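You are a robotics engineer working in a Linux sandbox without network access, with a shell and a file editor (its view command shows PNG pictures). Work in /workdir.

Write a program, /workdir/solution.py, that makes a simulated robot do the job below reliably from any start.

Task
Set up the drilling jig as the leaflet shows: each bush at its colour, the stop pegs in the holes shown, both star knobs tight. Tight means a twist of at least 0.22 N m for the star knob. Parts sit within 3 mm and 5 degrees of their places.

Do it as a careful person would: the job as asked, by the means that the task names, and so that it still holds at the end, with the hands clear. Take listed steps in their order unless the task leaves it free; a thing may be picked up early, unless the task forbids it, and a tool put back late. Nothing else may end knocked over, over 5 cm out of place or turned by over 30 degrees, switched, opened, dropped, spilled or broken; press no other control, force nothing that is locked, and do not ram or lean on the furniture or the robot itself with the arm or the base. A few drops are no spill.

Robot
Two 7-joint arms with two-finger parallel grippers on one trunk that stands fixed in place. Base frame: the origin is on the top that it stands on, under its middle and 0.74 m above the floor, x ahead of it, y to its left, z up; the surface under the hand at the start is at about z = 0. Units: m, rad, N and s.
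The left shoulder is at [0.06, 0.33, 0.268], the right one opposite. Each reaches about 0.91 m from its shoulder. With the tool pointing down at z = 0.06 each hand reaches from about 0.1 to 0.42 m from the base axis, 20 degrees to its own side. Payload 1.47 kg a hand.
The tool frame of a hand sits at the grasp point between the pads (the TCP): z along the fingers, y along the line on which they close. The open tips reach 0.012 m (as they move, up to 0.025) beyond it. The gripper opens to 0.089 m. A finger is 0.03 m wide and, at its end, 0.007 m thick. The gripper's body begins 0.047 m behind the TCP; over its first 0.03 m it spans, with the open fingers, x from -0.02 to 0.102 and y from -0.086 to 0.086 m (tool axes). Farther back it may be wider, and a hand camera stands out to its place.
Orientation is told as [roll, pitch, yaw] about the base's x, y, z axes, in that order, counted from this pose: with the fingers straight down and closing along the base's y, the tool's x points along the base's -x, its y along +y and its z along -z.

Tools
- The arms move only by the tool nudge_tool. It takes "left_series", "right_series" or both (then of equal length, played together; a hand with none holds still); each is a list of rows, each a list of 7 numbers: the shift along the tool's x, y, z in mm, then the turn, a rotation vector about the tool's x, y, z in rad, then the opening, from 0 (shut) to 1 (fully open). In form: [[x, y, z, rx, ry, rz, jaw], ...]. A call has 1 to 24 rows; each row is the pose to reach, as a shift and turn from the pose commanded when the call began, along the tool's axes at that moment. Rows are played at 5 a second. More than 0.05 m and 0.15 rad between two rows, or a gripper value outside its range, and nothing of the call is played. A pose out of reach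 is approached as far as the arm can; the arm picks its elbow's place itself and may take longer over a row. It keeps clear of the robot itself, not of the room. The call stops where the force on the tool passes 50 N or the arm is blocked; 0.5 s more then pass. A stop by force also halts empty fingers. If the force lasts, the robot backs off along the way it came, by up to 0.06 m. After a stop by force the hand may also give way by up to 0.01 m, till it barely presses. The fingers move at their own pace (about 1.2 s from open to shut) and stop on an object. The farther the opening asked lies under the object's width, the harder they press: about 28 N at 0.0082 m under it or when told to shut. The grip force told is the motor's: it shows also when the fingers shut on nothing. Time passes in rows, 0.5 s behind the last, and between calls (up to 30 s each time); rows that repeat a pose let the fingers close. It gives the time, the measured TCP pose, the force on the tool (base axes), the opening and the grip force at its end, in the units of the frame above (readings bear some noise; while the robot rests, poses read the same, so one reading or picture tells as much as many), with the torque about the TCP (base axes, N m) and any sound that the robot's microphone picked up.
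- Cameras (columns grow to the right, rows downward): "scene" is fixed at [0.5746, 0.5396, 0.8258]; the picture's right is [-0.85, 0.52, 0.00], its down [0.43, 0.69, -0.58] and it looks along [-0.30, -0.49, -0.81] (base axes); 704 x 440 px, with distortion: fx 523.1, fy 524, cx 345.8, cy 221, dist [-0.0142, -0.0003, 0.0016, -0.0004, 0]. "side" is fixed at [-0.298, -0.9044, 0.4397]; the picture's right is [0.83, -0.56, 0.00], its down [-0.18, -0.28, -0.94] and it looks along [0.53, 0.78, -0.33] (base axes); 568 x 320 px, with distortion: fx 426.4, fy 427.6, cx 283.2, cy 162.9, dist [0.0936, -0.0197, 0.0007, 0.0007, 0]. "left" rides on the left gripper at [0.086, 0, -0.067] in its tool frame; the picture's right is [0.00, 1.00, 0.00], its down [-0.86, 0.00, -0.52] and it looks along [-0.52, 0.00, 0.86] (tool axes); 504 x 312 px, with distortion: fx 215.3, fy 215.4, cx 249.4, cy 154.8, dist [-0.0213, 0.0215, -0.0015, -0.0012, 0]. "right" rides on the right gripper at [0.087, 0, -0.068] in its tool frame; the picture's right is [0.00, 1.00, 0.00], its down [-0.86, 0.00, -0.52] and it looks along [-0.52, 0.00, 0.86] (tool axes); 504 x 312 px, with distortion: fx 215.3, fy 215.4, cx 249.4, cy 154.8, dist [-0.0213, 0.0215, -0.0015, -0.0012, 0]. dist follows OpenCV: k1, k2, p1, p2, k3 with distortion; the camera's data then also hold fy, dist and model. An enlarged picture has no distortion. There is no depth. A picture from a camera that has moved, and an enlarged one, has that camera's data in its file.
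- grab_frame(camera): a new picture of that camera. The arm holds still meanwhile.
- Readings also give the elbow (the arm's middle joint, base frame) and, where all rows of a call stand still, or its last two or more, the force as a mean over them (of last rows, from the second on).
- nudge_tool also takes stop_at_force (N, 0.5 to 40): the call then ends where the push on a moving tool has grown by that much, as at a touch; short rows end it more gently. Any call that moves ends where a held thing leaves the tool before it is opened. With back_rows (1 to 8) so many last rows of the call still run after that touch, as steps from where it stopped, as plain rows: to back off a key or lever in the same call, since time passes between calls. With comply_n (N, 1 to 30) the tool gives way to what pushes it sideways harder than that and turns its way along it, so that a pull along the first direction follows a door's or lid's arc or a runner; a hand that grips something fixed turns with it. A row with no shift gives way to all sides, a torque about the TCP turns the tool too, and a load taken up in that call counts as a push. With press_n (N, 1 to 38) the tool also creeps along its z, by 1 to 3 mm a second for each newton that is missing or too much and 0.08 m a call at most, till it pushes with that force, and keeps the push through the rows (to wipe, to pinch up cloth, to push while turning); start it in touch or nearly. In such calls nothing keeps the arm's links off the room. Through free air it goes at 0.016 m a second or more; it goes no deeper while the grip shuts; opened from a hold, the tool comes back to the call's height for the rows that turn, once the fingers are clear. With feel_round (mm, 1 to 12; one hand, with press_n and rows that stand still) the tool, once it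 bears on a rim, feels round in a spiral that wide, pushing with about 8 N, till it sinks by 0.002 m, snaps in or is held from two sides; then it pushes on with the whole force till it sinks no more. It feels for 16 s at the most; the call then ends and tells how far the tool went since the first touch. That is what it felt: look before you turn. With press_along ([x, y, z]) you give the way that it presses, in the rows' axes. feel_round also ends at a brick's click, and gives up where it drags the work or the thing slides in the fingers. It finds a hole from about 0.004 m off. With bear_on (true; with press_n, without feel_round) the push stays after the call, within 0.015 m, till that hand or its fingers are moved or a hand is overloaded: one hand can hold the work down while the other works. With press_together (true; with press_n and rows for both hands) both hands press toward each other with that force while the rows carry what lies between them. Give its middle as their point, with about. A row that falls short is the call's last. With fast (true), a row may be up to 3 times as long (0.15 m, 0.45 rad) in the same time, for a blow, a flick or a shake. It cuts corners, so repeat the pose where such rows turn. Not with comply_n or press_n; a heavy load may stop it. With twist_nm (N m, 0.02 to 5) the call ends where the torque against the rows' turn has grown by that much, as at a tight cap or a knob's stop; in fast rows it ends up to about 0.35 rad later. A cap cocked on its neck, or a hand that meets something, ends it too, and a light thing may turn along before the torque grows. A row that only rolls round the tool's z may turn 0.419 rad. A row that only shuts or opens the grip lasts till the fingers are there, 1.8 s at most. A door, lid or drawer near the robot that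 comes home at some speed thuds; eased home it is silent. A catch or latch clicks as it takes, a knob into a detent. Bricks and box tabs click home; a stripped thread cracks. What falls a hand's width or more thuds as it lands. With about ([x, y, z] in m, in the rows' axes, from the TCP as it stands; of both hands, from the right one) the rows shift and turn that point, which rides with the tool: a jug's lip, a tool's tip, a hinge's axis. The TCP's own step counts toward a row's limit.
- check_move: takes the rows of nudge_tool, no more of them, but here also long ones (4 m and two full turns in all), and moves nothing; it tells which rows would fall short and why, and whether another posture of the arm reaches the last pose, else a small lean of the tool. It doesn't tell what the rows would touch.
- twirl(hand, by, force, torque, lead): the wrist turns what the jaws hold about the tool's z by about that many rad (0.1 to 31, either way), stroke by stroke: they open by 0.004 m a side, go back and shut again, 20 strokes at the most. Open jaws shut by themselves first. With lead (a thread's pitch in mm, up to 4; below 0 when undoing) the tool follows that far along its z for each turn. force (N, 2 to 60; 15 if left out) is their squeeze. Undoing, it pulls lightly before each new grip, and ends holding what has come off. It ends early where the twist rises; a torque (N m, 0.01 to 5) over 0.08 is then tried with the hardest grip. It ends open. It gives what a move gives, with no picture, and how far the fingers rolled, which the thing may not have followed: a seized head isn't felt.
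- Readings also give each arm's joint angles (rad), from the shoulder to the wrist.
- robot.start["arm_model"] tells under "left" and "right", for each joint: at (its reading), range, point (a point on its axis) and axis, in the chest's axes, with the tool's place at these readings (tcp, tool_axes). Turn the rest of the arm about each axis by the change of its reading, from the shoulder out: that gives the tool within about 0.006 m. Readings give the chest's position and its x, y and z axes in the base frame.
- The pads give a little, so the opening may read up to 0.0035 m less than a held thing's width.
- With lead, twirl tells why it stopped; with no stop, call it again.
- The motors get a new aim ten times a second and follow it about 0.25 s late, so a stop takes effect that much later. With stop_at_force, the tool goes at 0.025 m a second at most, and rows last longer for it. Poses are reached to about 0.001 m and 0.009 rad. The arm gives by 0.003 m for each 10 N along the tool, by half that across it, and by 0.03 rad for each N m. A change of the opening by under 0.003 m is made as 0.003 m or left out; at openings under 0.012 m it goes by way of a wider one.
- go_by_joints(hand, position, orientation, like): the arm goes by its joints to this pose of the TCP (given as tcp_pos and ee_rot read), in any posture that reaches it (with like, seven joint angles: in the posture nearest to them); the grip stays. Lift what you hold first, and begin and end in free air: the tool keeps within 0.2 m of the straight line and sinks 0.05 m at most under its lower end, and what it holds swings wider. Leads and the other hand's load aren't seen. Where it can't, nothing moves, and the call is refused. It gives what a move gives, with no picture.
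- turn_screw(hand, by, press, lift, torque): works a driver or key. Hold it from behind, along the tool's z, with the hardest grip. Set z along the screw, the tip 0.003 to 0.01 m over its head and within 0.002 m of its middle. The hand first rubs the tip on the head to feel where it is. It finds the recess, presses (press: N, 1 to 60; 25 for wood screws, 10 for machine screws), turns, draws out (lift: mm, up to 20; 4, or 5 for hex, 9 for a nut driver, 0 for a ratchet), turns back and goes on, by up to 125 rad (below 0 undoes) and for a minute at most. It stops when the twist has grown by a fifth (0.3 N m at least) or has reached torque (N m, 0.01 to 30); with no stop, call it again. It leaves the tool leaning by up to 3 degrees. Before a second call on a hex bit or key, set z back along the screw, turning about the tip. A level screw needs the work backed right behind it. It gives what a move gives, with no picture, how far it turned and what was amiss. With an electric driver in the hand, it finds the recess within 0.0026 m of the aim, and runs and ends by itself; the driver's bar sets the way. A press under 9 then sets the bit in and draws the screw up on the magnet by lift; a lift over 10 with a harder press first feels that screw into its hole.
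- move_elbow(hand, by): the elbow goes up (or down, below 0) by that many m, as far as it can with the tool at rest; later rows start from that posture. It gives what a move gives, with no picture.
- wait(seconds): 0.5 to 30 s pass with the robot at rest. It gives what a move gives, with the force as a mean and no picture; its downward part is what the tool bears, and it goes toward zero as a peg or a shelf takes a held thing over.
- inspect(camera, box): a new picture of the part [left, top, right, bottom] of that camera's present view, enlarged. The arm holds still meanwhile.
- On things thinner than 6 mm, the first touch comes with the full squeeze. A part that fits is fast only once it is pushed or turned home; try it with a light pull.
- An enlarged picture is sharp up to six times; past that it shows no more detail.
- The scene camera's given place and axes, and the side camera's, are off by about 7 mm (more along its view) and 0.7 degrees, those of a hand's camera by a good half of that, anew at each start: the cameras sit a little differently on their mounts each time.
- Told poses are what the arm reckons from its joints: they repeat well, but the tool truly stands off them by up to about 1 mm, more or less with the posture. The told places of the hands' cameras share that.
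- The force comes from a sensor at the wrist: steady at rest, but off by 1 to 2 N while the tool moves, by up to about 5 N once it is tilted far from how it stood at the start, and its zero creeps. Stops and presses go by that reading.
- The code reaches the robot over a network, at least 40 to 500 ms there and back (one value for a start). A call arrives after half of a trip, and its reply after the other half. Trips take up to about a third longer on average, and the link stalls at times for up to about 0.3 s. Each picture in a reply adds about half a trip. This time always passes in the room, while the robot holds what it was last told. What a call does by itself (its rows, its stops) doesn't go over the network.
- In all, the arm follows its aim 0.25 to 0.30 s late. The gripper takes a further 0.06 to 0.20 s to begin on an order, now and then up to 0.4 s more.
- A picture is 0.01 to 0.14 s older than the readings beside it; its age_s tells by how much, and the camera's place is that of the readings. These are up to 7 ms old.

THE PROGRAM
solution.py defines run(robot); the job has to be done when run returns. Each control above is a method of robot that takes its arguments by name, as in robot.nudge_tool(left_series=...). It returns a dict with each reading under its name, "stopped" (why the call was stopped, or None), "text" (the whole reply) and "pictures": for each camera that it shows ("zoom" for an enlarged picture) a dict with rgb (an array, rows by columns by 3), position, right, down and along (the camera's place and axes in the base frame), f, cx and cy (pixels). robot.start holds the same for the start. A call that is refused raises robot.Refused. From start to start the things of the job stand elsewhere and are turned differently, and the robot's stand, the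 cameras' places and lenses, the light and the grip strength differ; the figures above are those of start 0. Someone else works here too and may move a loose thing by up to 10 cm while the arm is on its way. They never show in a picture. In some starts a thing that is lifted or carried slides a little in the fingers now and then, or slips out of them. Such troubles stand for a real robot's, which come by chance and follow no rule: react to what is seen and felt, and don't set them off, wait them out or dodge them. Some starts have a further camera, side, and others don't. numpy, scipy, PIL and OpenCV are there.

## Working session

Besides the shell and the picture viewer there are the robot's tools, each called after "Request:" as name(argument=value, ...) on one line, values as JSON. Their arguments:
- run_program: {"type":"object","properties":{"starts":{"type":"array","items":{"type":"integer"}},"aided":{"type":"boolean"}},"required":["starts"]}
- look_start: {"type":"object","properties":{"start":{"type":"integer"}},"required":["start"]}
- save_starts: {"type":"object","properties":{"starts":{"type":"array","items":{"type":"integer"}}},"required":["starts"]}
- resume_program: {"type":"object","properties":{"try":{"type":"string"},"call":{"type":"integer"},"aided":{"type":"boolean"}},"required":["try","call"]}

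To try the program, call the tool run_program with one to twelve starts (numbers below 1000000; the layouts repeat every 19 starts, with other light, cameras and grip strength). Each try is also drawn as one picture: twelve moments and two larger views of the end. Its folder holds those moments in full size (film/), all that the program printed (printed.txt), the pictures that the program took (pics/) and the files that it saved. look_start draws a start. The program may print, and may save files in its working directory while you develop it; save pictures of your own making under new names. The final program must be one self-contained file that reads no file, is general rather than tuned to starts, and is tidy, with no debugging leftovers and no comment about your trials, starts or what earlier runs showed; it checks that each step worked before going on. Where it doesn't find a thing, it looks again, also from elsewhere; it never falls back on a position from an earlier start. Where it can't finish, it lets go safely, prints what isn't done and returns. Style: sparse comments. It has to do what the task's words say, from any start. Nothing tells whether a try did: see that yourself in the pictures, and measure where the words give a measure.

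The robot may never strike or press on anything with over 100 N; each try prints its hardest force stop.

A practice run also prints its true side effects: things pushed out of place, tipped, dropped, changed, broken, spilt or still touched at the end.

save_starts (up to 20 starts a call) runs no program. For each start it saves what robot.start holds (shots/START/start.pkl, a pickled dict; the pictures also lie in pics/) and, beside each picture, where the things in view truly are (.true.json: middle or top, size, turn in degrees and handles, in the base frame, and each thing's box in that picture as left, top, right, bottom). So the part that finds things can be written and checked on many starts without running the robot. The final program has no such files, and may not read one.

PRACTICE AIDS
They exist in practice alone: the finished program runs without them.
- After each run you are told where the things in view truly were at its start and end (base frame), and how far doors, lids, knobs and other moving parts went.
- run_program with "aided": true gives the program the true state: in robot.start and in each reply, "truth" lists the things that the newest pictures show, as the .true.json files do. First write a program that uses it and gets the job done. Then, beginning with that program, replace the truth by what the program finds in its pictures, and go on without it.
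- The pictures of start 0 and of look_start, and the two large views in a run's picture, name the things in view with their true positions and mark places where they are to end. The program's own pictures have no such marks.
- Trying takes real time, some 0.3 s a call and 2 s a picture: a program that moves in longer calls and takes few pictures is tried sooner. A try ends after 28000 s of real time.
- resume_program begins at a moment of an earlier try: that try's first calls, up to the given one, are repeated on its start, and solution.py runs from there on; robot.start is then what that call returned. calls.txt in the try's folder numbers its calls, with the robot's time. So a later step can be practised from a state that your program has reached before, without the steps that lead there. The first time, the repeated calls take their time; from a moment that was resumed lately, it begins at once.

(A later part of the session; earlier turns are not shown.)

```bash
cd /workdir && cat src/50_grips.py src/52_hands.py
```

```text
# ---------------------------------------------------------------- grips

# Per kind, in mm: width between the pads, height of the grip on the part, and its depths from the tips, best first.
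HOLDS = {'fence': (18, 27, 9, 4), 'riser': (36, 22, 12, 5), 'bar': (38, 7, 6, 4), 'washer': (24, 1.25, 3.25, 1.8, 0.3),
         'knob': (35, 18.5, 9.5, 4), 'peg': (22, 23, 6.5, 3), **dict.fromkeys(BORES, (22, 20, 4.8, 3))}
TURNS = {'fence': 2, 'bar': 1, 'riser': 4, 'knob': 6}
# In mm above its seat: where a part first meets what it goes into or onto, and where the fingers may let go of it.
ENTRIES = {'riser': STUD_TOP - PLATE_TOP, 'bar': STUD_TOP - 48, 'washer': STUD_TOP - BAR_TOP,
           'knob': STUD_TOP - BAR_TOP - 2.5, **SHANKS}
EARLY = {'fence': 4, 'washer': 7, 'peg': 7, **dict.fromkeys(BORES, 7)}
REGRIP_COST, PASS_COST, SHIFT_COST = 1.6, 3.5, 5.5
ROLLS = (-0.13, 0.13, -0.26, 0.26)


class Grip:
    """A tool pose in the part's frame. The part's point centre lies deep from the tips and across from the pads' middle.

    With roll the pads come down askew to the part's faces, and turn it square as they close."""

    def __init__(self, cost, width, R, centre, deep, across=0.0, roll=0.0):
        self.cost, self.width = cost + 6 * abs(roll), width * MM
        self.T, self.squared = (pose(np.array(centre) * MM - r @ [across * MM, 0, tip_reach(self.width) - deep * MM], r)
                                for r in (R @ turn(X * roll), R))


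def lean_of(grasp):
    """The angle between the tool's axis and the part's."""
    return np.pi - tilt_of(grasp)


def variants(kind, T):
    n = TURNS.get(kind, 24)
    return [T @ flat_pose(0, 0, 0, 2 * np.pi * k / n) for k in range(n)]


def can_stand(grip):
    """Whether the hand can set the part upright on the bench in this grip."""
    fingers = finger_points(round(grip.width / MM))
    return apply(grip.T, HAND_POINTS)[:, 2].min() > 8 * MM and apply(grip.T, fingers)[:, 2].min() > -8 * MM


def upper_grips(kind):
    """Grips that leave the part's underside free."""
    width, height, *depths = HOLDS[kind]
    leans = [0.0] + [s * lean for lean in (0.15, 0.3, 0.45, 0.65, 0.9) for s in (-1, 1)]
    offsets = {'riser': (0, -8, 8, -15, 15), 'fence': (0,), 'bar': (0,)}.get(kind, (0, -8, 8))
    yaws = {'fence': (np.pi / 2,), 'bar': (np.pi / 2, -np.pi / 2)}.get(kind, (0.0,))
    places = (0, -25, 25, -50, 50) if kind in ('fence', 'bar') else (0,)
    slants = [(lean, 0.0) for lean in leans] + [(0.0, roll) for roll in ROLLS if kind == 'fence']
    grips = [Grip(2 * abs(lean) + abs(across) / 35 + abs(along) / 45 + 0.4 * depths.index(deep),
                  width, tool_down(yaw, lean), (0, along, height), deep, across, roll)
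             for (lean, roll), across, yaw, along, deep in itertools.product(slants, offsets, yaws, places, depths)]
    return [grip for grip in grips if can_stand(grip)]


def lower_grips(kind):
    """Grips on a part that has tipped, which leave its top free for the other hand."""
    if kind == 'fence':
        return [Grip(0.3 * abs(lean) + abs(along) / 60, width, R @ turn(Z * flip) @ turn(Y * lean), (0, along, height), 5, roll=roll)
                for width, R, height in ((24, turn(Y * np.pi / 2) @ turn(Z * np.pi / 2), 25), (18, turn(Z * np.pi / 2), 17))
                for flip in (0, np.pi) for along in (-25, 25, -73, 73) for lean in (0, -0.3, 0.3) for roll in (0, *ROLLS)]
    if kind in ('bar', 'washer'):
        return []
    width, height, deep = {'riser': (36, 7, 8), 'knob': (18.5, 5, 5)}.get(kind, (16, 5, 5))
    grips = [Grip(abs(lean) + abs(across) / 20, width, turn(Y * lean), (0, 0, height), deep, across)
             for lean in (0, -0.3, 0.3, -0.6, 0.6) for across in (0, -8, 8, -12, 12)]
    return grips + [Grip(abs(lean - 1.45), width, tool_down(0, s * lean), (0, 0, height), deep, s * across)
                    for s in (-1, 1) for lean, across in ((1.34, 10), (1.57, 10), (1.9, 10), (2.2, 10))]


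def shifting_grips(kind):
    """Grips on a short part that has tipped and lies against something, only to carry it into the open."""
    if kind in ('fence', 'bar', 'washer'):
        return []
    (width, height, *_), length = HOLDS[kind], SHAPES[kind].hull[:, 2].max() / MM
    end_to_end = turn(X * np.pi / 2) @ turn(Y * np.pi / 2)
    grips = [Grip(abs(across) / 20, length, turn(Z * lean) @ end_to_end @ turn(Z * flip), (0, 0, length / 2), 5, across)
             for lean in ((0,) if kind in ROUND else (0, -0.3, 0.3, 0.52)) for flip in (0, np.pi) for across in (0, -7, 7, -11, 11)]
    return grips + [Grip(abs(across) / 20, width, tool_down(0, side * lean), (0, 0, height), 4, across)
                    for side in (-1, 1) for lean in (1.25, 1.57, 1.9, 2.2, 2.8) for across in (0, -8, 8, -13, 13)]


GRIPS = {kind: sorted(upper_grips(kind), key=lambda grip: grip.cost) for kind in HOLDS}
PASSES = {kind: lower_grips(kind) for kind in HOLDS}
SHIFTS = {kind: shifting_grips(kind) for kind in HOLDS}


def hand_room(T, gap, solids):
    """Free space round the hand at a pose and on its way there; the body counts as needing 5 mm more."""
    fingers, least = finger_points(round(gap / MM)), 0.012
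    for at in (T, backed(T, 0.02), backed(T, 0.05), shifted(T, Z * 0.02)):
        least = min(clearance(apply(at, fingers), solids, least), clearance(apply(at, HAND_POINTS), solids, least + 0.005) - 0.005)
        if least < 0:
            break
    return least


class Planner:
    """Chooses the arm, the grip and the places for a part."""

    def __init__(self, room):
        self.room, self.chance, self.used_spots = room, np.random.default_rng(0), []

    def stands(self, arm, poses, tool, gaps, without):
        """(cost, part's pose, opening) for those of the part's poses at which the arm can hold it so, best first."""
        room, likely, sure = self.room, [], []
        for T in poses:
            at = T @ tool
            _, radius, _, lean_x, lean_y, twist = arm.polar(at)
            lean = np.hypot(lean_x, lean_y)
            if abs(twist) < 2.7 and lean < 1.15 and radius < 0.76 and room.keeps_off_bases(arm, at) \
                    and min(apply(at, finger_points(round(gaps[0] / MM)))[:, 2].min() + 4.3 * MM, apply(at, HAND_POINTS)[:, 2].min()) > 5 * MM:
                likely.append((0.5 * lean + 0.1 * (twist / 2) ** 4 + 2 * max(0.0, radius - 0.45), T))
        solids = [s for s in room.solids([without])[1:] if s.distance(poses[0][:3, 3]) < 0.3] if likely else []
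        for least, T in sorted(likely, key=lambda option: option[0]) + [(np.inf, None)]:
            sure.sort(key=lambda option: option[0])
            while sure and sure[0][0] < least + 0.05:
                option = sure.pop(0)
                if all(room.posture(arm, backed(option[1] @ tool, by)) is not None for by in (0.0, 0.05)):
                    yield option
            if T is not None:
                free = [(hand_room(T @ tool, gap, solids), gap) for gap in gaps]
                sure += sorted((least + 1.2 * np.exp(-f / 0.002) + 30 * (max(gaps) - gap), T, gap) for f, gap in free if f > 0.7 * MM)[:1]

    def picks(self, arm, thing, grip, T=None):
        return self.stands(arm, variants(thing.kind, thing.T if T is None else T), grip.T,
                           (grip.width + 0.008, grip.width + 0.014), thing)

    def places(self, arm, thing, tool, width, T):
        return self.stands(arm, variants(thing.kind, T), tool, (width + 0.006,), thing)

    def seats(self, arm, thing, tool, width, goal):
        """Ways to put the part in its seat with this grasp. A knob has to be held squarely, to be turned."""
        off_axis = np.hypot(*inv(tool)[:2, 3]) > 2.5 * MM and thing.kind == 'knob'
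        if off_axis or lean_of(tool) > (0.05 if thing.kind == 'knob' else 0.52):
            return iter(())
        return self.places(arm, thing, tool, width, shifted(goal, Z * EARLY.get(thing.kind, 0) * MM))

    def plans(self, thing, goal, whim):
        """(arm, grip, part's pose, opening) to take a part by, best first; whim is how far chance may change their order."""
        found = []
        for grip in GRIPS[thing.kind]:
            if sum(plan[0] < grip.cost + 0.1 - whim for plan in found) >= 5:
                break
            for arm in self.room.arms:
                picks = list(itertools.islice(self.picks(arm, thing, grip), 2))
                if picks:
                    then = next(self.seats(arm, thing, grip.squared, grip.width, goal), (REGRIP_COST,))[0]
                    found += [(grip.cost + cost + then, arm, grip, T, gap) for cost, T, gap in picks]
        for extra, grips in ((PASS_COST, PASSES), (SHIFT_COST, SHIFTS)) if tilt_of(thing.T) > 0.6 else ():
            for grip, arm in itertools.product(grips[thing.kind] * (len(found) < 6 or whim > 0.7), self.room.arms):
                found += [(extra + grip.cost + cost, arm, grip, T, gap)
                          for cost, T, gap in itertools.islice(self.picks(arm, thing, grip), 2)]
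        found.sort(key=lambda plan: plan[0] + whim * self.chance.random())
        log('plans', thing.kind, len(found), ' | '.join(f'{c:.2f} {a.side[0]} g{g.cost:.2f} lean{lean_of(g.T):.2f} gap{gap * 1e3:.0f} r{a.polar(T @ g.T)[1]:.3f} tw{a.polar(T @ g.T)[5]:.1f}' for c, a, g, T, gap in found[:3]))
        return [plan[1:] for plan in found]

    def resting_places(self, arm, goal):
        """Free places on the bench for the held part, upright or as it lay; with a goal, such as it can go on there from."""
        thing, room = arm.held, self.room
        tilt = tilt_of(arm.origin) if lean_of(arm.grasp) > 1.1 else 0.0
        rests = min(RESTS[thing.kind][::-1], key=lambda poses: abs(tilt_of(poses[0]) - tilt))
        solids = room.solids()[1:]
        spots = grid((0.3, 0), 0.16, 0.52, 0.02).reshape(-1, 3)
        spots = spots[np.abs(spots[:, 1] - room.plate.T[1, 3]) < 0.53]
        free = np.min([s.distance(spots + Z * 0.005) for s in solids], axis=0) - min(thing.shape.radius, 0.03)
        cost = 30 * np.maximum(0.06 - free, 0) + np.linalg.norm(spots - arm.T[:3, 3], axis=1)
        for point, radius in [(a.base, 0.22) for a in room.arms] + [(spot, 0.09) for spot in self.used_spots]:
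            cost += 0.5 * (np.linalg.norm((spots - point)[:, :2], axis=1) < radius)
        tips = apply(inv(arm.grasp), finger_points(round(arm.gap / MM)))
        lift = 0.0 if tilt else max(0.0, 1.5 * MM - tips[:, 2].min())

        def leads_on(T, other):
            if tilt:
                return any(next(self.picks(other, thing, grip, T), None) for grip in PASSES[thing.kind] if grip.cost < 0.5)
            return any(next(self.picks(other, thing, grip, T), None) and next(self.seats(other, thing, grip.T, grip.width, goal), None)
                       for grip in GRIPS[thing.kind][:14])

        for spot, rest in itertools.product(spots[np.argsort(cost)[:360:3]] if lift < 0.01 else (), rests[::len(rests) // 6 + 1]):
            T = shifted(rest, spot + Z * lift)
            if clearance(np.vstack([s.surface(0.01) for s in thing.solids(T)]), solids) > 0.02:
                place = next(self.places(arm, thing, inv(arm.grasp), arm.gap, T), None)
                if place and (goal is None or any(leads_on(shifted(place[1], -Z * lift), other) for other in room.arms)):
                    yield place[1]

    def drags(self, thing):
        """(arm, tool pose with the shut fingertips on the part's top, shift) to draw a part into the open, best first."""
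        room, skin = self.room, np.vstack([s.surface(0.004) for s in thing.solids()])
        low, top = skin[:, 2].min(), skin[skin[:, 2] > skin[:, 2].max() - MM].mean(0)
        walls = [s for s in room.solids([thing]) if s.surface(1)[:, 2].max() > low + 2.5 * MM]
        least = clearance(skin, walls, 2 * MM) - MM

        def openness(way):
            end = thing.middle + way
            return clearance(end[None], walls, 0.07) - max(0.0, *(0.21 - np.linalg.norm(end - arm.base) for arm in room.arms))

        ways = [length * turn(Z * a) @ X for a in np.arange(16) * np.pi / 8 for length in (0.04, 0.085)[:1 + (low < 3 * MM)]]
        for way in sorted(ways, key=openness, reverse=True)[:12] if least > -4 * MM else ():
            if all(clearance(skin + s * way, walls) >= least for s in np.linspace(0.1, 1, 10)):
                for lean, ahead, arm in itertools.product((0.0, -0.3, 0.3, 0.55, -0.55), (0.0, 0.006), room.arms):
                    R = tool_down(0, lean)
                    tool = pose(-R @ [np.sign(lean) * -0.016, 0, tip_reach(0)], R)
                    turns = [flat_pose(*(top + ahead * unit(way)), a) for a in np.arange(24) * np.pi / 12]
                    for _, T, _ in itertools.islice(self.stands(arm, turns, tool, (0.0,), thing), 3):
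                        if all(next(self.stands(arm, [shifted(T, s * way)], tool, (0.0,), thing), None) for s in (0.3, 0.6, 1)):
                            yield arm, T @ tool, way

    def meetings(self, giver, taker):
        """(part's pose in the air, taker's tool in the part's frame, its width) for a hand-over."""
        thing, room, give = giver.held, self.room, inv(giver.grasp)
        hand = [s.moved(give) for s in HAND_BODY + finger_solids(giver.gap) + finger_solids(giver.gap + 0.012)]
        options = []
        for grip in GRIPS[thing.kind]:
            for T in variants(thing.kind, np.eye(4))[::3 if thing.kind in ROUND else 1] if lean_of(grip.T) < 0.01 else ():
                free = hand_room(T @ grip.T, grip.width + 0.012, hand)
                if free > 1.5 * MM:
                    options.append((0.5 * grip.cost + 2 * np.exp(-free / 0.005), T @ grip.T, grip.width))
        solids, across = room.solids(), unit(taker.base - giver.base)
        for _, take, width in sorted(options, key=lambda option: option[0])[:8]:
            apart = unit(give[:3, 2] - take[:3, 2])
            down = unit(np.cross(apart, np.cross(give[:3, 2] + take[:3, 2] + 0.05 * give[:3, 0], apart)))
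            for roll, point in itertools.product((0, -0.5, 0.5, 1.57, -1.57, 3.14), ((0.3, 0, 0.3), (0.36, 0, 0.38))):
                R = np.column_stack([across, -Z, np.cross(across, -Z)]) @ np.array([apart, down, np.cross(apart, down)])
                T = pose(point, turn(Y * roll) @ R)
                if all(clearance(apply(at, HAND_POINTS), solids) > 0.04 and room.posture(arm, at) is not None
                       for arm, tool in ((giver, give), (taker, take)) for at in (T @ tool, backed(T @ tool, 0.08))):
                    yield T, take, width
                    break
# ---------------------------------------------------------------- taking and carrying

IN_HAND = np.array([3, 0.7, 3, 1, 5, 1])


def corners_of(thing, T=None, grow=1.25):
    points = apply(thing.T if T is None else T, thing.shape.hull)
    middle = (points.min(0) + points.max(0)) / 2
    return middle + (points - middle) * grow


def hover_for(thing):
    return 0.12 if thing.shape.radius > 0.05 else 0.07


class Hands:
    """Takes parts, passes them from hand to hand and sets them down."""

    def __init__(self, room, eyes):
        self.room, self.eyes, self.planner = room, eyes, Planner(room)

    def pick(self, thing, goal, whim):
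        """The arm that now holds the part; None if the part has shifted, so that the grip has to be chosen anew."""
        room = self.room
        for arm, grip, T, gap in self.planner.plans(thing, goal, whim)[:10]:
            if room.travel(arm, backed(T @ grip.T, hover_for(thing))) and arm.reaches([T @ grip.T]):
                break
        else:
            raise Cornered(f'no grip on the {thing.name} can be reached')
        arm.set_gap(gap + 0.02)
        tool = inv(thing.T) @ T @ grip.T
        distance, angle = self.eyes.look_again(arm, thing)
        at, solids = thing.T @ tool, room.solids([thing])
        if distance > 2.5 * MM or angle > 0.07:
            if distance > 6 * MM or angle > 0.2 or hand_room(at, gap, solids) < 0.6 * MM or not arm.reaches([at]):
                return None
        tips = apply(shifted(at, -Z * 2 * MM), finger_points(round(gap / MM)))
        self.close_on(arm, thing, at, grip.width, gap, thing.kind == 'washer' and clearance(tips, solids) < 0)
        arm.origin, arm.grip, arm.grasp = thing.T, grip, inv(grip.squared) @ grip.T @ arm.grasp
        thing.T = arm.T @ arm.grasp
        self.note_hold(arm)
        self.lift(arm)
        return arm

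    def lift(self, arm):
        thing = arm.held
        on_jig = self.room.plate.solids()[0].distance(thing.middle * [1, 1, 0]) < 1e-6
        up = shifted(arm.aim, Z * (0.025 + ENTRIES[thing.kind] * MM * on_jig))
        if arm.follow([up], step=0.01, stop_at_force=35) or arm.follow([backed(arm.aim, 0.04)], step=0.02) or arm.is_empty:
            raise Trouble(f'the {thing.name} could not be lifted')

    def close_on(self, arm, thing, at, width, gap, shallow=False):
        """A shallow grip takes a thin part gently, with the fingertips pressed on what it lies on."""
        arm.opening = gap
        arm.follow([at], step=0.01, stop_at_force=5)
        if between(arm.T, at)[0] > 3 * MM:
            raise Cornered(f'the fingers met something on their way to the {thing.name}')
        if shallow and arm.follow([shifted(at, -Z * 4 * MM)], step=0.5 * MM, stop_at_force=2):
            arm.follow([shifted(arm.aim, -Z * 5 * MM)], step=3 * MM)
        arm.width, arm.shallow = width, shallow
        arm.set_gap(width - (4 if shallow else 11) * MM)
        if arm.is_empty or arm.gap > width + 4 * MM:
            arm.follow([shifted(arm.aim, Z * 6 * MM)] * shallow)
            arm.set_gap(gap)
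            raise Cornered(f'the fingers missed the {thing.name}')
        arm.held, arm.grasp, arm.bias = thing, inv(arm.T) @ thing.T, np.zeros(3)

    def note_hold(self, arm):
        """Sees how the closing fingers have centred and turned the part, and notes how it looks there."""
        thing = arm.held
        view = arm.look(corners_of(thing))
        axes, back = view.tool[:3, :3], inv(view.tool)
        T, score = fit([view], thing.shape, thing.T, (2, 3, 0.1, 1.5, 1.5, 4), 3 * MM, axes=axes)
        if score > 0.3:
            free, better = fit([view], thing.shape, T, IN_HAND, 2 * MM, axes=axes)
            free = back @ free
            was, now = (apply(back @ at, thing.shape.middle) for at in (thing.T, T))
            log('hold', thing.kind, round(score, 2), round(better, 2), (now - was) * 1e3, np.degrees(turn_of((back @ T)[:3, :3] @ arm.grasp[:3, :3].T)))
            doubt = np.array([0.5, 0, 9]) * MM
            middle = now - np.clip(now - was, -doubt, doubt)
            arm.grasp = free if better > score + 0.15 else shifted(free, middle - apply(free, thing.shape.middle))
            arm.bias = (free - arm.grasp)[:3, 3]

    def has_slid(self, arm):
        """Measures the part in the fingers anew."""
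        thing, was = arm.held, arm.grasp
        if arm.is_empty:
            raise Trouble(f'the {thing.name} has left the fingers')
        view = arm.look(corners_of(thing, arm.T @ was, 1.25 + 0.01 / thing.shape.radius))

        def measure(start, wide=1.0):
            return fit([view], thing.shape, start, wide * IN_HAND, wide * 3 * MM, axes=view.tool[:3, :3])

        best, most = measure(view.tool @ shifted(was, arm.bias))
        if most < 0.8:
            angles = np.linspace(-0.24, 0.24, 7 if thing.shape.radius > 0.05 else 3)
            starts = [moved_by(was, np.r_[x * MM, 0, z * MM, 0, angle, 0], apply(inv(was), Z * 0.018))
                      for x, z, angle in itertools.product((-6, 0, 6), (0, 6), angles)]
            other = max((measure(view.tool @ shifted(start, arm.bias), 1.5) for start in starts), key=lambda f: f[1])
            other, score = max(other, measure(other[0]), key=lambda f: f[1])
            if score > most + 0.08:
                best, most = other, score
        if most < 0.3:
            raise Trouble(f'the {thing.name} is not to be seen in the fingers')
        now = shifted(inv(view.tool) @ best, -arm.bias)
        middle = apply(was, thing.shape.middle)
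        moved, ray = apply(now, thing.shape.middle) - middle, unit(middle - arm.camera[:3, 3])
        log('held', thing.kind, round(most, 2), moved * 1e3, np.degrees(turn_of(now[:3, :3] @ was[:3, :3].T)), 'across', round(np.linalg.norm(np.cross(moved, ray)) * 1e3, 2), 'along', round(moved @ ray * 1e3, 2))
        slid = np.linalg.norm(np.cross(moved, ray)) > 0.7 * MM or abs(moved @ ray) > 3 * MM or between(was, now)[1] > 0.043
        if slid:
            arm.grasp = now
        return slid

    def release(self, arm, T):
        arm.set_gap(arm.width + 0.007)
        arm.held.T, arm.held = T, None

    def let_go(self, arm, T):
        thing = arm.held
        self.release(arm, T)
        top = backed(arm.aim, 0.03)
        if arm.follow([top], step=0.01, stop_at_force=6):
            arm.set_gap(arm.width + 0.014)
            if arm.follow([top], step=0.01, stop_at_force=6):
                raise Trouble(f'the fingers caught on something beside the {thing.name}')
        arm.follow([backed(arm.aim, hover_for(thing) - 0.03)])
        arm.set_gap(arm.width + 0.03)

    def set_down(self, arm, goal=None):
        """Sets the held part on a free place on the bench, or else puts it back where it was taken from."""
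        thing, room = arm.held, self.room
        free = (T for onward in (goal, None) for T in itertools.islice(self.planner.resting_places(arm, onward), 4))
        for T in itertools.chain(free, [arm.origin] * (arm.origin is not None)):
            if room.travel(arm, shifted(T @ inv(arm.grasp), Z * 0.06)) and arm.reaches([T @ inv(arm.grasp)]):
                self.planner.used_spots.append(T[:3, 3])
                self.has_slid(arm)
                at = T @ inv(arm.grasp)
                arm.follow([shifted(at, Z * 0.008)], step=0.01, stop_at_force=4) \
                    or arm.follow([shifted(at, -Z * 0.004)], step=0.001, stop_at_force=2.5)
                log('>> set down', (arm.T - at)[:3, 3] * 1e3)
                if arm.T[2, 3] < at[2, 3] + (0.003 if tilt_of(T) < 0.1 and T is not arm.origin else 0.008):
                    return self.let_go(arm, T if T is arm.origin else shifted(T, -Z * apply(T, thing.shape.hull)[:, 2].min()))
                arm.follow([shifted(arm.aim, Z * 0.06)])
        raise Trouble(f'there is no place to set the {thing.name} down')

    def lower_and_let_go(self, arm):
        arm.follow([shifted(arm.aim, -Z * arm.aim[2, 3])], step=0.01, stop_at_force=3)
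        self.let_go(arm, arm.T @ arm.grasp)

    def drag(self, thing):
        """Draws a part that no grip fits into the open, under the shut fingertips."""
        for arm, at, way in itertools.islice(self.planner.drags(thing), 8):
            if self.room.travel(arm, backed(at, 0.06)) and arm.reaches([at, shifted(at, way)]):
                arm.set_gap(0.0)
                if arm.follow([shifted(at, Z * 0.004)], step=0.01, stop_at_force=3) \
                        or arm.follow([shifted(at, -Z * 0.004)], step=MM, stop_at_force=2):
                    arm.follow([shifted(arm.aim, -Z * 1.5 * MM)])
                    if between(arm.T, at)[0] < 0.006:
                        arm.follow([shifted(arm.aim, way)], step=0.005, stop_at_force=12)
                        thing.T = shifted(thing.T, (arm.T - at)[:3, 3] * [1, 1, 0])
                log('>> dragged', way * 1e3, (arm.T - at)[:3, 3] * 1e3)
                arm.follow([backed(arm.aim, 0.06)], step=0.02)
                return arm.set_gap(0.05)

    def hand_over(self, giver):
        """Passes the held part to the other hand, which takes it from its top."""
        room, thing, taker = self.room, giver.held, self.room.other(giver)
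        for T, take, width in itertools.islice(self.planner.meetings(giver, taker), 6):
            if (room.travel(giver, T @ inv(giver.grasp)) and room.travel(taker, backed(T @ take, 0.08), alone=False)
                    and taker.reaches([T @ take])):
                break
        else:
            raise Trouble(f'the hands find no way to pass the {thing.name}')
        taker.set_gap(width + 0.03)
        self.has_slid(giver)
        thing.T = giver.T @ giver.grasp
        views = [arm.look(corners_of(thing, grow=1.5)) for arm in (giver, taker)]
        views[1].screens += [s.moved(giver.T) for s in finger_solids(giver.gap)]
        thing.T, score = fit(views, thing.shape, thing.T, (2, 2, 2, 2, 2, 2), 3 * MM)
        log('meeting', round(score, 2), (thing.T - giver.T @ giver.grasp)[:3, 3] * 1e3, np.degrees(turn_of(thing.T[:3, :3] @ (giver.T @ giver.grasp)[:3, :3].T)))
        if score < 0.3:
            raise Trouble(f'the {thing.name} is not to be seen between the hands')
        self.close_on(taker, thing, thing.T @ take, width, width + 0.012)
        giver.set_gap(giver.width + 0.012)
        giver.held = taker.origin = taker.grip = None
        giver.follow([backed(giver.aim, 0.08)], step=0.01, stop_at_force=8)
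        self.note_hold(taker)
        return taker
```

```bash
cd /workdir && cat src/54_fitter.py src/60_job.py; cat exp/trace.py exp/drop.py
```

```text
# ---------------------------------------------------------------- putting parts in their seats

PITCH, TIGHT, STROKE = 1.25, 0.4, 2.4
PUSH_FITS = ('peg', *BORES)
SEATED = 2.2 * MM
FEELERS = [pose(np.array([x, y, -3]) * MM) for x, y in ((0, 0), (1.3, 0), (-1.3, 0), (0, 1.3), (0, -1.3))]


class Fitter(Hands):
    """Brings a held part to its seat, which is told in the frame of the part that it goes on."""

    def bring(self, arm, base, seat):
        """Takes the part over its seat. Returns the seat as seen from there; None if this grasp won't do."""
        room, thing = self.room, arm.held
        for _ in range(3):
            for _, T, _ in itertools.islice(self.planner.seats(arm, thing, inv(arm.grasp), arm.width, base.T @ seat), 5):
                T = shifted(T, -Z * EARLY.get(thing.kind, 0) * MM)
                at = T @ inv(arm.grasp)
                if room.travel(arm, shifted(at, Z * (ENTRIES[thing.kind] * MM + 0.045))) and arm.reaches([at]):
                    break
            else:
                return None
            if not self.has_slid(arm):
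                return self.sighted(arm, base, arm.look(cube(T[:3, 3], 0.045))) @ inv(base.T) @ T
        return None

    def sighted(self, arm, base, view):
        """The base's pose as this arm's camera has it."""
        T = arm.plate if base is self.room.plate else base.T
        screens = self.room.low([base]) + (arm.held.solids(view.tool @ arm.grasp) if arm.held else [])
        seen, score = fit([view], base.shape, T, (1, 1, 0.3, 0, 0, 0.3), 1.5 * MM, screens)
        log('base', round(score, 2), (seen - T)[:3, 3] * 1e3, round(np.degrees(yaw_of(seen) - yaw_of(T)), 2))
        return seen if score > 0.45 else T

    def push(self, arm, floor, most, zero, step=MM):
        """Goes down, giving way sideways, till the tool is down to floor or pushes with most. Returns its height."""
        for _ in range(50):
            force, height = arm.force - zero, arm.T[2, 3]
            if force[2] > most or height < floor or (arm.held and arm.is_empty):
                break
            if np.abs(force).max() < 1 and height > floor + 3 * MM:
                if not arm.follow([shifted(arm.aim, Z * (floor + MM - arm.aim[2, 3]))], step=2 * MM, stop_at_force=min(3, most)):
                    continue
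                arm.nudge([arm.aim] * 2)
                force = arm.force - zero
            side = 0.25 * MM * force[:2] * (np.linalg.norm(force[:2]) > 0.6)
            if arm.nudge([shifted(arm.aim, [*side, -step])] * 2)['stopped']:
                break
        return arm.T[2, 3]

    def relax(self, arm):
        arm.nudge([pose(arm.T[:3, 3], arm.aim[:3, :3])] * 2)

    def unload(self, arm, zero):
        """Eases off by the force, for when the robot has moved the commanded pose by itself."""
        for _ in range(5):
            if np.linalg.norm(arm.force - zero) > 2:
                arm.nudge([shifted(arm.aim, 0.45 * MM * (arm.force - zero))] * 2)
        arm.aim = pose(arm.T[:3, 3], arm.aim[:3, :3])

    def insert(self, arm, goal):
        """Lowers the part into its seat and lets go."""
        thing = arm.held
        kind, at, entry = thing.kind, goal @ inv(arm.grasp), ENTRIES[thing.kind] * MM
        level, tight = at[2, 3], kind in PUSH_FITS
        arm.follow([shifted(at, Z * (entry + 0.04))])
        if arm.follow([shifted(at, Z * (entry + 0.003))], step=0.01, stop_at_force=4):
            raise Trouble(f'the {thing.name} met something over its seat')
        arm.nudge([arm.aim] * 2)
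        zero = arm.force
        if kind == 'knob':
            self.start_thread(arm, shifted(at, Z * entry), zero)
            return self.screw_down(arm, goal)
        floor = level + (entry - 6 * MM if tight else -MM)
        allowed = entry - 1.5 * MM if tight else max(EARLY.get(kind, 0) + 1, 2) * MM
        for feeler in FEELERS if arm.shallow else ():
            arm.follow([shifted(at, Z * entry) @ feeler])
            if self.push(arm, floor, 2, zero) - level <= allowed or arm.is_empty:
                break
        if arm.shallow:
            self.relax(arm)
            return self.let_go(arm, goal)
        above = self.push(arm, floor, 6, zero) - level
        log('>> probe', kind, (arm.T - at)[:3, 3] * 1e3, 'depth', round((entry - above) * 1e3, 1), 'tool x', at[:2, 0])
        for on_rim in (above > allowed, True):
            if on_rim and not arm.is_empty:
                arm.nudge([arm.aim] * 4, press_n=8, feel_round=3 if tight else 4, press_along=(arm.aim[:3, :3].T @ -Z).tolist())
                above = arm.T[2, 3] - level
                self.unload(arm, zero)
            if above < entry - 1.2 * MM and (tight or above > allowed):
                above = self.push(arm, floor, 22 if tight else 14, zero) - level
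            self.relax(arm)
            log('>> in', kind, (arm.T - at)[:3, 3] * 1e3, round(above * 1e3, 1), 'x err', round((arm.T - at)[:2, 3] @ unit(at[:2, 0]) * 1e3, 2), 'y err', round((arm.T - at)[:2, 3] @ unit(at[:2, 1]) * 1e3, 2))
            if above <= allowed or arm.is_empty:
                return self.let_go(arm, goal)
        raise Trouble(f'the {thing.name} did not find its way in')

    def start_thread(self, arm, at, zero):
        """Sets the knob on the stud's end, turns it a little and tries with a light pull whether the thread has taken."""
        for feeler in FEELERS:
            if arm.follow([at @ feeler], stop_at_force=6) or arm.is_empty:
                break
            self.push(arm, at[2, 3] - 3 * MM, 4, zero)
            log('>> probe knob', (arm.T - at)[:3, 3] * 1e3, 'x err', round((arm.T - at)[:2, 3] @ unit(at[:2, 0]) * 1e3, 2), 'y err', round((arm.T - at)[:2, 3] @ unit(at[:2, 1]) * 1e3, 2))
            arm.follow([arm.aim @ arm.grasp @ flat_pose(0, 0, 0, -a) @ inv(arm.grasp) for a in np.linspace(0.1, 0.8, 8)],
                       twist_nm=TIGHT)
            self.relax(arm)
            if arm.follow([backed(arm.aim, 0.006)], step=MM, stop_at_force=4) and not arm.is_empty:
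                return self.relax(arm)
        raise Trouble('the knob did not take the thread')

    def screw_down(self, arm, goal):
        """Turns the knob down its stud until two tries in a row meet the full twist, and lets go."""
        knob, stops = arm.held, 0
        try:
            for _ in range(8):
                arm.set_gap(0.05)
                back = np.clip(arm.chain.spin * arm.q[6] + STROKE / 2, -3, 3)
                arm.follow([pose([*goal[:2, 3], arm.aim[2, 3]], tool_down(yaw_of(arm.aim) + np.pi + back))])
                reply = arm.call('twirl', hand=arm.side, by=5 * STROKE, force=20, torque=TIGHT, lead=PITCH)
                arm.aim = arm.T
                log('>> twirl', reply['stopped'], reply.get('fingers rolled'), (arm.T @ arm.grasp - goal)[:3, 3] * 1e3)
                stops = (stops if reply['fingers rolled'] < 0.5 else 0) + 1 if 'torque asked' in reply['text'] else 0
                if stops == 2:
                    knob.tight = True
                    return
                if (arm.T @ arm.grasp)[2, 3] < goal[2, 3] - 4 * MM:
                    break
            raise Trouble('the knob did not become tight')
        finally:
            arm.width = 0.04
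            self.let_go(arm, pose(goal[:3, 3], turn(Z * yaw_of(arm.T @ arm.grasp))))

    def tighten(self, knob, goal):
        """Takes hold of a knob that sits on its stud, and screws it down."""
        grip = GRIPS['knob'][0]
        ways = [(cost, arm, T, gap) for arm in self.room.arms for cost, T, gap in self.planner.picks(arm, knob, grip)]
        for _, arm, T, gap in sorted(ways, key=lambda way: way[0])[:6]:
            if self.room.travel(arm, backed(T @ grip.T, 0.06)) and arm.reaches([T @ grip.T]):
                arm.set_gap(gap)
                knob.T = T
                self.close_on(arm, knob, T @ grip.T, grip.width, gap)
                return self.screw_down(arm, goal)
        raise Trouble('the knob cannot be reached on its stud')

    def press_home(self, thing, goal):
        """Pushes on a part's top with the fingertips. Returns the arm, and how high over its seat the part ends."""
        gap, ways = 0.011 * (thing.kind in ('riser', 'washer')), []
        for lean, arm in itertools.product((0.0, -0.15, 0.15), self.room.arms):
            R = tool_down(0, lean)
            tool = pose(Z * thing.shape.hull[:, 2].max() - R @ [np.sign(lean) * -0.016, 0, tip_reach(gap)], R)
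            stands = self.planner.stands(arm, variants(thing.kind, shifted(goal, Z * 2 * MM)), tool, (gap,), thing)
            ways += [(cost + 8 * abs(lean) + sum(between(arm.T, T @ tool)), arm, shifted(T, -Z * 2 * MM) @ tool)
                     for cost, T, _ in itertools.islice(stands, 12 if not lean else 2)]
        for _, arm, at in sorted(ways, key=lambda way: way[0])[:5]:
            high = max(thing.T[2, 3] - goal[2, 3], 0)
            if self.room.travel(arm, shifted(at, Z * (high + 0.04))) and arm.reaches([at]):
                arm.set_gap(gap)
                zero = arm.force
                arm.follow([shifted(at, Z * (high + 0.003))], step=0.006, stop_at_force=3)
                above = self.push(arm, at[2, 3] - 0.003, 36 if thing.kind in PUSH_FITS else 15, zero, 2 * MM) - at[2, 3]
                log('>> pressed', thing.kind, round(above * 1e3, 1), (arm.T - at)[:3, 3] * 1e3)
                self.relax(arm)
                arm.follow([shifted(arm.aim, Z * hover_for(thing))], step=0.02)
                arm.set_gap(0.05)
                return arm, above
        raise Trouble(f'the {thing.name} cannot be pressed home')

    def cocked(self, view, thing, seat):
        """Fits of a bush or peg that sticks askew in the mouth of its hole."""
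        mouth = Z * SHANKS[thing.kind] * MM
        starts = [seat @ pose(mouth, turn(0.15 * np.array([np.cos(a), np.sin(a), 0]))) @ pose(-Z * depth)
                  for a in np.arange(6) * np.pi / 3 for depth in (0.003, 0.007)]
        fits = [fit([view], thing.shape, T, (1.5, 1.5, 3, 6, 6, 0), 3 * MM, self.room.low([thing])) for T in starts]
        return [(T, 0.9 * score) for T, score in fits if np.hypot(*apply(inv(T) @ seat, mouth)[:2]) < 2.5 * MM]

    def find_in_seat(self, arm, thing, base, goal):
        """Looks whether the part is upright in or over its seat, and brings its pose up to date. Returns its height or None."""
        kind, entry = thing.kind, ENTRIES[thing.kind] * MM
        middle = apply(goal, thing.shape.middle)
        for aside in (None, 0.0, 2.0)[arm is None:]:
            arm = arm if aside is None else self.eyes.come_close(middle, thing.shape.radius, aside)
            if arm is None:
                continue
            view = arm.look(cube(middle + Z * entry / 4, thing.shape.radius + 0.012 + entry / 4))
            seat = self.sighted(arm, base, view) @ inv(base.T) @ goal
            play = 0.5 if thing.shape.radius > 0.05 else 0.15
            slack = (play, play, 3, 2, 2, {'knob': 10, 'riser': 8}.get(kind, 0 if kind in ROUND else 1))
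            yaws = {'knob': (0, 0.35, 0.7), 'riser': (0, 0.3, -0.3)}.get(kind, (0,))
            fits = [fit([view], thing.shape, seat @ flat_pose(0, 0, z, yaw), slack, 3 * MM, self.room.low([thing]))
                    for z in np.arange(0, entry + MM, max(0.004, entry / 8)) for yaw in yaws]
            if kind in PUSH_FITS and max(score for _, score in fits) < 0.55:
                fits += self.cocked(view, thing, seat)
            T, score = max(fits, key=lambda f: f[1] - 3 * abs(f[0][2, 3] - seat[2, 3]))
            log('>> seen', kind, round(score, 2), round(painted(view, thing.shape, T)[0], 2), (T - seat)[:3, 3] * 1e3, round(np.degrees(tilt_of(T)), 1), round(np.degrees(yaw_of(inv(seat) @ T)), 1))
            upside_down = kind == 'fence' and pins_toward(view, T) < 0
            if score > 0.4 and tilt_of(T) < np.radians(16 if kind in PUSH_FITS else 7) and not upside_down:
                thing.T = flat_pose(*T[:2, 3], goal[2, 3] + T[2, 3] - seat[2, 3], yaw_of(T))
                return T[2, 3] - seat[2, 3]
        return None

    def settle(self, arm, thing, base, goal):
        """Sees that a part is in its seat, and presses or screws it home where that is needed."""
        pressed = False
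        for _ in range(4):
            height = self.find_in_seat(arm, thing, base, goal)
            if thing.kind == 'washer' and (height is None or abs(height) > SEATED):
                thing.T = shifted(goal, Z * ENTRIES['washer'] * MM)
                above, thing.T = self.press_home(thing, goal)[1], goal
                return abs(above) < 1.4 * MM
            if height is None or (thing.kind == 'riser' and abs(wrap(yaw_of(inv(goal) @ thing.T), np.pi / 2)) > 0.06):
                return False
            if thing.kind == 'knob':
                if thing.tight:
                    return height < SEATED
                self.tighten(thing, goal)
                arm = None
            elif pressed or (abs(height) < SEATED and thing.kind not in PUSH_FITS):
                thing.T[2, 3] = goal[2, 3]
                return True
            else:
                arm, above = self.press_home(thing, goal)
                pressed = abs(above) < SEATED
        return False
# ---------------------------------------------------------------- the job

ATTEMPTS = 16


class Job:
    def __init__(self, robot):
        self.room = Room(robot)
        self.eyes = Eyes(self.room)
        self.hands = Fitter(self.room, self.eyes)
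        self.lost_at = self.at_hand = None
        self.left_to_do, self.misses = ['everything'], 0

    def look_round(self):
        """Finds the jig and the parts and reads the leaflet. Returns the steps: (kind, kind of its base, seat in mm)."""
        room, eyes = self.room, self.eyes
        for arm in room.arms:
            arm.follow([shifted(arm.T, Z * max(0.0, 0.37 - arm.T[2, 3]))])
        for arm in room.arms:
            room.park(arm)
        eyes.find_plate()
        eyes.find_leaflet()
        for arm in room.arms[::-1]:
            eyes.learn_camera(arm)
        eyes.find_leaflet()
        pegs = eyes.read_leaflet()
        eyes.take_stock()
        log('STOCK', pegs, eyes.missing()); compare(room, room.arms[0].robot.start)
        if not room.all_of('bar'):
            raise Trouble('the guide bar was not found')
        steps = [('fence', 'plate', (32, 0, 5))] + [('riser', 'plate', (*stud, PLATE_TOP)) for stud in STUDS]
        steps += [('bar', 'plate', (10, 0, 48))] + [('washer', 'plate', (*stud, BAR_TOP)) for stud in STUDS]
        steps += [('knob', 'plate', (*stud, BAR_TOP + 2.5)) for stud in STUDS]
        steps += [(colour, 'bar', (*hole, 0.5)) for colour, hole in zip(room.all_of('bar')[0].marks, BUSH_HOLES)]
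        return steps + [('peg', 'plate', (*hole, 4)) for hole in pegs]

    def loose(self, kind, goal, failures):
        """A part of this kind that is not in the jig yet."""
        room = self.room
        for afresh in (False, True):
            if afresh:
                room.things = [t for t in room.things if t.fitted or t is room.plate]
            if kind in self.eyes.missing():
                self.eyes.take_stock(self.lost_at)
            things = [t for t in room.all_of(kind) if not t.fitted]
            if things:
                return sorted(things, key=lambda t: np.linalg.norm(t.middle - goal[:3, 3]))[failures // 5 % len(things)]
        raise Missing(f'a {NAMES[kind]} was not found')

    def holder(self):
        return next((arm for arm in self.room.arms if arm.held), None)

    def is_home(self, base, goal):
        thing = self.at_hand
        return np.linalg.norm((thing.T - goal)[:2, 3]) < 0.015 and self.hands.settle(None, thing, base, goal)

    def advance(self, kind, base, seat, attempt, failures):
        """Takes a step as far as it goes in one go. True once the part sits in its place."""
        hands, goal, arm = self.hands, base.T @ seat, self.holder()
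        regrip = arm is not None and failures % 3 == 0
        if arm is None:
            if self.at_hand and self.at_hand.doubtful:
                if self.is_home(base, goal):
                    return True
                self.room.things.remove(self.at_hand)
                self.lost_at, self.at_hand = self.at_hand.middle, None
            self.at_hand = self.loose(kind, goal, failures)
            if self.is_home(base, goal):
                return True
            if self.misses >= (2 if self.at_hand.kind == 'washer' or tilt_of(self.at_hand.T) > 0.1 else 3):
                self.misses = 0
                hands.drag(self.at_hand)
                raise Trouble(f'the {NAMES[kind]} had to be drawn into the open')
            arm = hands.pick(self.at_hand, goal, 0.25 * max(failures - 1, attempt - 3, 0))
            if arm is None:
                return False
            self.misses = 0
        regrip |= arm.grip in SHIFTS[kind]
        if lean_of(arm.grasp) > 1.1 and not regrip:
            arm = hands.hand_over(arm)
        seen = None if regrip else hands.bring(arm, base, seat)
        if seen is None:
            hands.set_down(arm, goal)
            return False
        hands.insert(arm, seen)
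        if not hands.settle(arm, self.at_hand, base, goal):
            self.at_hand.tight = False
            raise Trouble(f'the {NAMES[kind]} does not sit in its place')
        return True

    def recover(self):
        """Draws the hands back. A part that will not come along is let go."""
        for arm in self.room.arms:
            arm.call('wait', seconds=0.7)
            self.hands.relax(arm)
            if arm.held and arm.is_empty:
                self.hands.release(arm, arm.T @ arm.grasp)
            up = shifted(arm.aim, Z * 0.075)
            if arm.T[2, 3] < 0.16 and arm.follow([up], step=0.01, stop_at_force=25 if arm.held else 10):
                self.hands.relax(arm)
                if arm.held:
                    self.hands.release(arm, arm.T @ arm.grasp)
                else:
                    arm.set_gap(arm.gap + 0.008)
                arm.follow([up], step=0.01, stop_at_force=10)
        if self.at_hand and not self.holder():
            self.at_hand.doubtful = True

    def do(self, kind, base_kind, place):
        base, seat, failures = self.room.all_of(base_kind)[0], pose(np.array(place) * MM), 0
        self.at_hand, self.misses, self.hands.planner.used_spots = None, 0, []
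        for attempt in range(ATTEMPTS):
            log('STEP', kind, place, attempt)
            try:
                if self.advance(kind, base, seat, attempt, failures):
                    self.at_hand.fitted = True
                    return
            except Missing:
                raise
            except Trouble as trouble:
                print(f'Trying again: {trouble}.'); log('TROUBLE', trouble)
                failures += 1
                self.misses += isinstance(trouble, Cornered)
                self.recover()
        raise Trouble(f'the {NAMES[kind]} could not be put in its place')

    def work(self):
        steps = self.look_round()
        for done, step in enumerate(steps):
            self.left_to_do = [NAMES[kind] for kind, _, _ in steps[done:]]
            self.do(*step)
        self.left_to_do = []

    def clear_hands(self):
        arm = self.holder()
        if arm:
            try:
                self.hands.set_down(arm)
            except Trouble:
                if arm.held:
                    self.hands.lower_and_let_go(arm)
        for arm in self.room.arms:
            self.room.park(arm)


def run(robot):
    job = Job(robot)
    for part in (job.work, job.clear_hands):
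        try:
            part()
        except Trouble as trouble:
            print(f'Stopped: {trouble}.'); log('STOPPED', trouble)
    print('Not done: ' + ', '.join(job.left_to_do) if job.left_to_do else 'The jig is set up.')
import pickle, time, re
np.set_printoptions(precision=3, suppress=True, linewidth=220)
LOG = open('log.txt', 'a'); SHOTS = []; T0 = time.time(); NCALL = [0]
def log(*a):
    print(re.sub(r'np.float64\(([^)]*)\)', r'\1', ' '.join(map(str, a))), file=LOG, flush=True)
_call = Arm.call
def call(self, name, **kw):
    t = time.time()
    try:
        r = _call(self, name, **kw)
    except Trouble as e:
        log('   !! refused', name, e); raise
    NCALL[0] += 1
    opts = {k: v for k, v in kw.items() if not k.endswith('series') and k not in ('position', 'orientation', 'like', 'hand', 'camera', 'press_along')}
    head = f'   #{NCALL[0]} {self.side[0]} {name} {time.time() - t:.1f}s'
    if name == 'check_move':
        if 'fall short' in r['text']: log(head, r['text'][17:200])
    elif name not in ('inspect', 'grab_frame'):
        known = ('time_s', 'left_', 'right_', 'chest', 'left joints', 'right joints')
        extra = ' | '.join(l for l in r['text'].split('\n') if not l.startswith(known + ('head pan', 'stops so far'))).replace('; the commanded pose is now the measured one', ' [=meas]').replace("; the commanded pose now lies on the row's line, as far along as the tool got", ' [line]').replace('the force on the tool changed by as much as was asked', 'touch').replace('it sank and bears again, or is held from two sides', 'sank')
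        log(head, f"t={r.get('time_s')}", len(kw.get(self.side + '_series', [])), opts or '', 'p', self.T[:3, 3] * 1e3, 'F', self.force, 'gap %.1f' % (self.gap * 1e3), *(('q', self.q.round(2)) if name == 'go_by_joints' or 'twist_nm' in kw or 'reach' in extra else ()), extra)
    return r
Arm.call = call
_look = Arm.look
def look(self, *a, **k):
    v = _look(self, *a, **k)
    import sys
    f = sys._getframe(1)
    SHOTS.append(dict(tag=f'{f.f_back.f_code.co_name}.{f.f_code.co_name}', call=NCALL[0], hand=self.side, data=dict(rgb=v.rgb, position=v.told[:3, 3], right=v.told[:3, 0], down=v.told[:3, 1], along=v.told[:3, 2], f=v.f[0], fy=v.f[1], cx=v.centre[0], cy=v.centre[1], dist=v.dist),
                      T={self.side: v.tool}, gap={self.side: self.gap}, mount=self.mount.copy(), truth=self.state.get('truth'), hue=self.hue))
    pickle.dump(SHOTS[-1], open('shots.seq', 'ab')); del SHOTS[-1]['data']
    log(f'   #{NCALL[0]} {self.side[0]} picture {len(SHOTS) - 1} {SHOTS[-1]["tag"]} zoom {v.f[0] / 215.3:.1f}')
    return v
Arm.look = look
def save_shots():
    pickle.dump(ERR, open('err.pkl', 'wb')); log('real time', time.time() - T0, 'cpu', time.process_time())

_aimed = Arm.aimed_at
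def aimed_at(self, T, reply):
    if not reply['stopped']: ERR.append((NCALL[0], self.side, (T[:3, 3] - self.aim[:3, 3]) * 1e3, (self.T[:3, 3] - T[:3, 3]) * 1e3, np.degrees(turn_of(self.T[:3, :3] @ T[:3, :3].T))))
    _aimed(self, T, reply)
ERR = []; Arm.aimed_at = aimed_at
def importable():
    import sys, types
    M = types.ModuleType(Arm.__module__); M.__dict__.update(globals()); sys.modules[Arm.__module__] = M
def checkpoint(obj, arms):
    importable()
    keep = [a.robot for a in arms]
    for a in arms: a.robot = None
    pickle.dump(obj, open(f'check_{NCALL[0]}.pkl', 'wb'))
    for a, r in zip(arms, keep): a.robot = r
    log('CHECKPOINT', NCALL[0])

TNAMES = {'pinned fence': ('fence', 18.5), 'riser block': ('riser', 15), 'guide bar': ('bar', 7), 'wide washer': ('washer', 1.25), 'star knob': ('knob', 12.5), 'brass stop peg': ('peg', 16), 'bush holder': ('holder', 11), **{c + ' drill bush': (c, 13.25) for c in BORES}}
def compare(room, start):
    seen = {(t['name'], tuple(t['centre'])): t for tr in [start.get('truth')] + [s['truth'] for s in SHOTS] for t in tr or []}
    for th in room.things:
        c = [(np.linalg.norm(d), d * 1e3, t['tilt']) for t in seen.values() if TNAMES.get(t['name'], (0,))[0] == th.kind for d in [apply(th.T, [0, 0, TNAMES[t['name']][1] * MM]) - t['centre']]]
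        if c:
            b = min(c, key=lambda x: x[0]); log('CMP', 'BAD' if b[0] > 0.003 or abs(b[2] - np.degrees(tilt_of(th.T))) > 5 else 'ok ', th.kind, round(th.score, 2), b[1], b[2], round(np.degrees(tilt_of(th.T))))
    log('CMP leaflet', [(t['centre'], t['yaw']) for t in seen.values() if t['name'] == 'leaflet'])

_run = run
def run(robot):
    try:
        _run(robot)
    finally:
        save_shots()
_bring = Fitter.bring; DROPPED = set(); RNG = []
FATE = {}
_lift = Hands.lift
def lift(self, arm):
    thing = arm.held
    if FATE.get('now') == 'low':
        FATE['now'] = None; h = RNG[0].uniform(0.008, 0.06)
        arm.follow([shifted(arm.aim, Z * h)], step=0.01)
        poses = [shifted(arm.aim, Z * d) for d in (0.01, 0.02, 0.03, 0.04)]
        rows = arm.rows(poses); k = arm.side + '_series'
        for r in rows[k]: r[6] = min(1.0, (arm.width + 0.008) / FULL_GAP)
        arm.aimed_at(poses[-1], arm.call('nudge_tool', **rows)); arm.set_gap(arm.width - 0.011)
        log('DROPPED low', thing.kind, round(h * 1e3))
        raise Trouble('dropped for practice')
    _lift(self, arm)
Hands.lift = lift
def bring(self, arm, base, seat):
    room, thing = self.room, arm.held
    rng = RNG[0]
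    if FATE.get('now') == 'high':
        FATE['now'] = None
        if True:
            way = ((base.T @ seat)[:3, 3] - arm.T[:3, 3]) * [1, 1, 0]
            for _ in range(5):
                T = shifted(arm.aim, way * rng.uniform(0, 1) - unit(way) * 0.05); T[2, 3] = rng.uniform(0.14, 0.18)
                if room.travel(arm, T) and room.line_is_clear(T, shifted(T, unit(way) * 0.1), room.hand_points(arm), room.solids()):
                    poses = [shifted(arm.aim, unit(way) * d) for d in (0.03, 0.07, 0.1)]
                    rows = arm.rows(poses); k = arm.side + '_series'
                    for r in rows[k]: r[6] = min(1.0, (arm.width + 0.02) / FULL_GAP)
                    arm.aimed_at(poses[-1], arm.call('nudge_tool', **rows)); arm.opening = 0.0; arm.set_gap(0.0)
                    log('DROPPED', thing.kind, 'from', T[:3, 3] * 1e3, unit(way))
                    raise Trouble('dropped for practice')
    return _bring(self, arm, base, seat)
Fitter.bring = bring
def screw_down(self, arm, goal):
    arm.held.tight = True; arm.width = 0.04
    self.let_go(arm, pose(goal[:3, 3] + Z * 0.008, turn(Z * yaw_of(arm.T @ arm.grasp))))
Fitter.screw_down = screw_down
_settle = Fitter.settle
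Fitter.settle = lambda self, arm, thing, base, goal: True if thing.kind == 'knob' and thing.tight else _settle(self, arm, thing, base, goal)
_do = Job.do; ATTEMPTS = 12
def do(self, kind, base_kind, place):
    if not RNG: RNG.append(np.random.default_rng(int(self.room.arms[0].lens['rgb'].sum())))
    p = {'washer': 0.75, 'bar': 0.6, 'fence': 0.5, 'riser': 0.3, 'knob': 0.45, 'peg': 0.35}.get(kind, 0.25)
    FATE['now'] = None if RNG[0].random() > p else 'low' if RNG[0].random() < 0.5 else 'high'
    try:
        _do(self, kind, base_kind, place); log('RESULT ok', kind)
    except Trouble as t:
        log('RESULT FAILED', kind, t)
        if kind in ('riser', 'bar'): raise
        self.clear_hands()
        if isinstance(t, Missing): COUNTS[kind] -= 1
        elif self.at_hand in self.room.things: self.at_hand.fitted = True
Job.do = do
_note = Eyes.note
def note(self, thing):
    _note(self, thing)
    tr = [(np.round(np.array(t['centre']) * 1e3).tolist(), t['tilt']) for t in SHOTS[-1]['truth'] or [] if TNAMES.get(t['name'], (0,))[0] == thing.kind]
    log('      truth', tr)
Eyes.note = note
```

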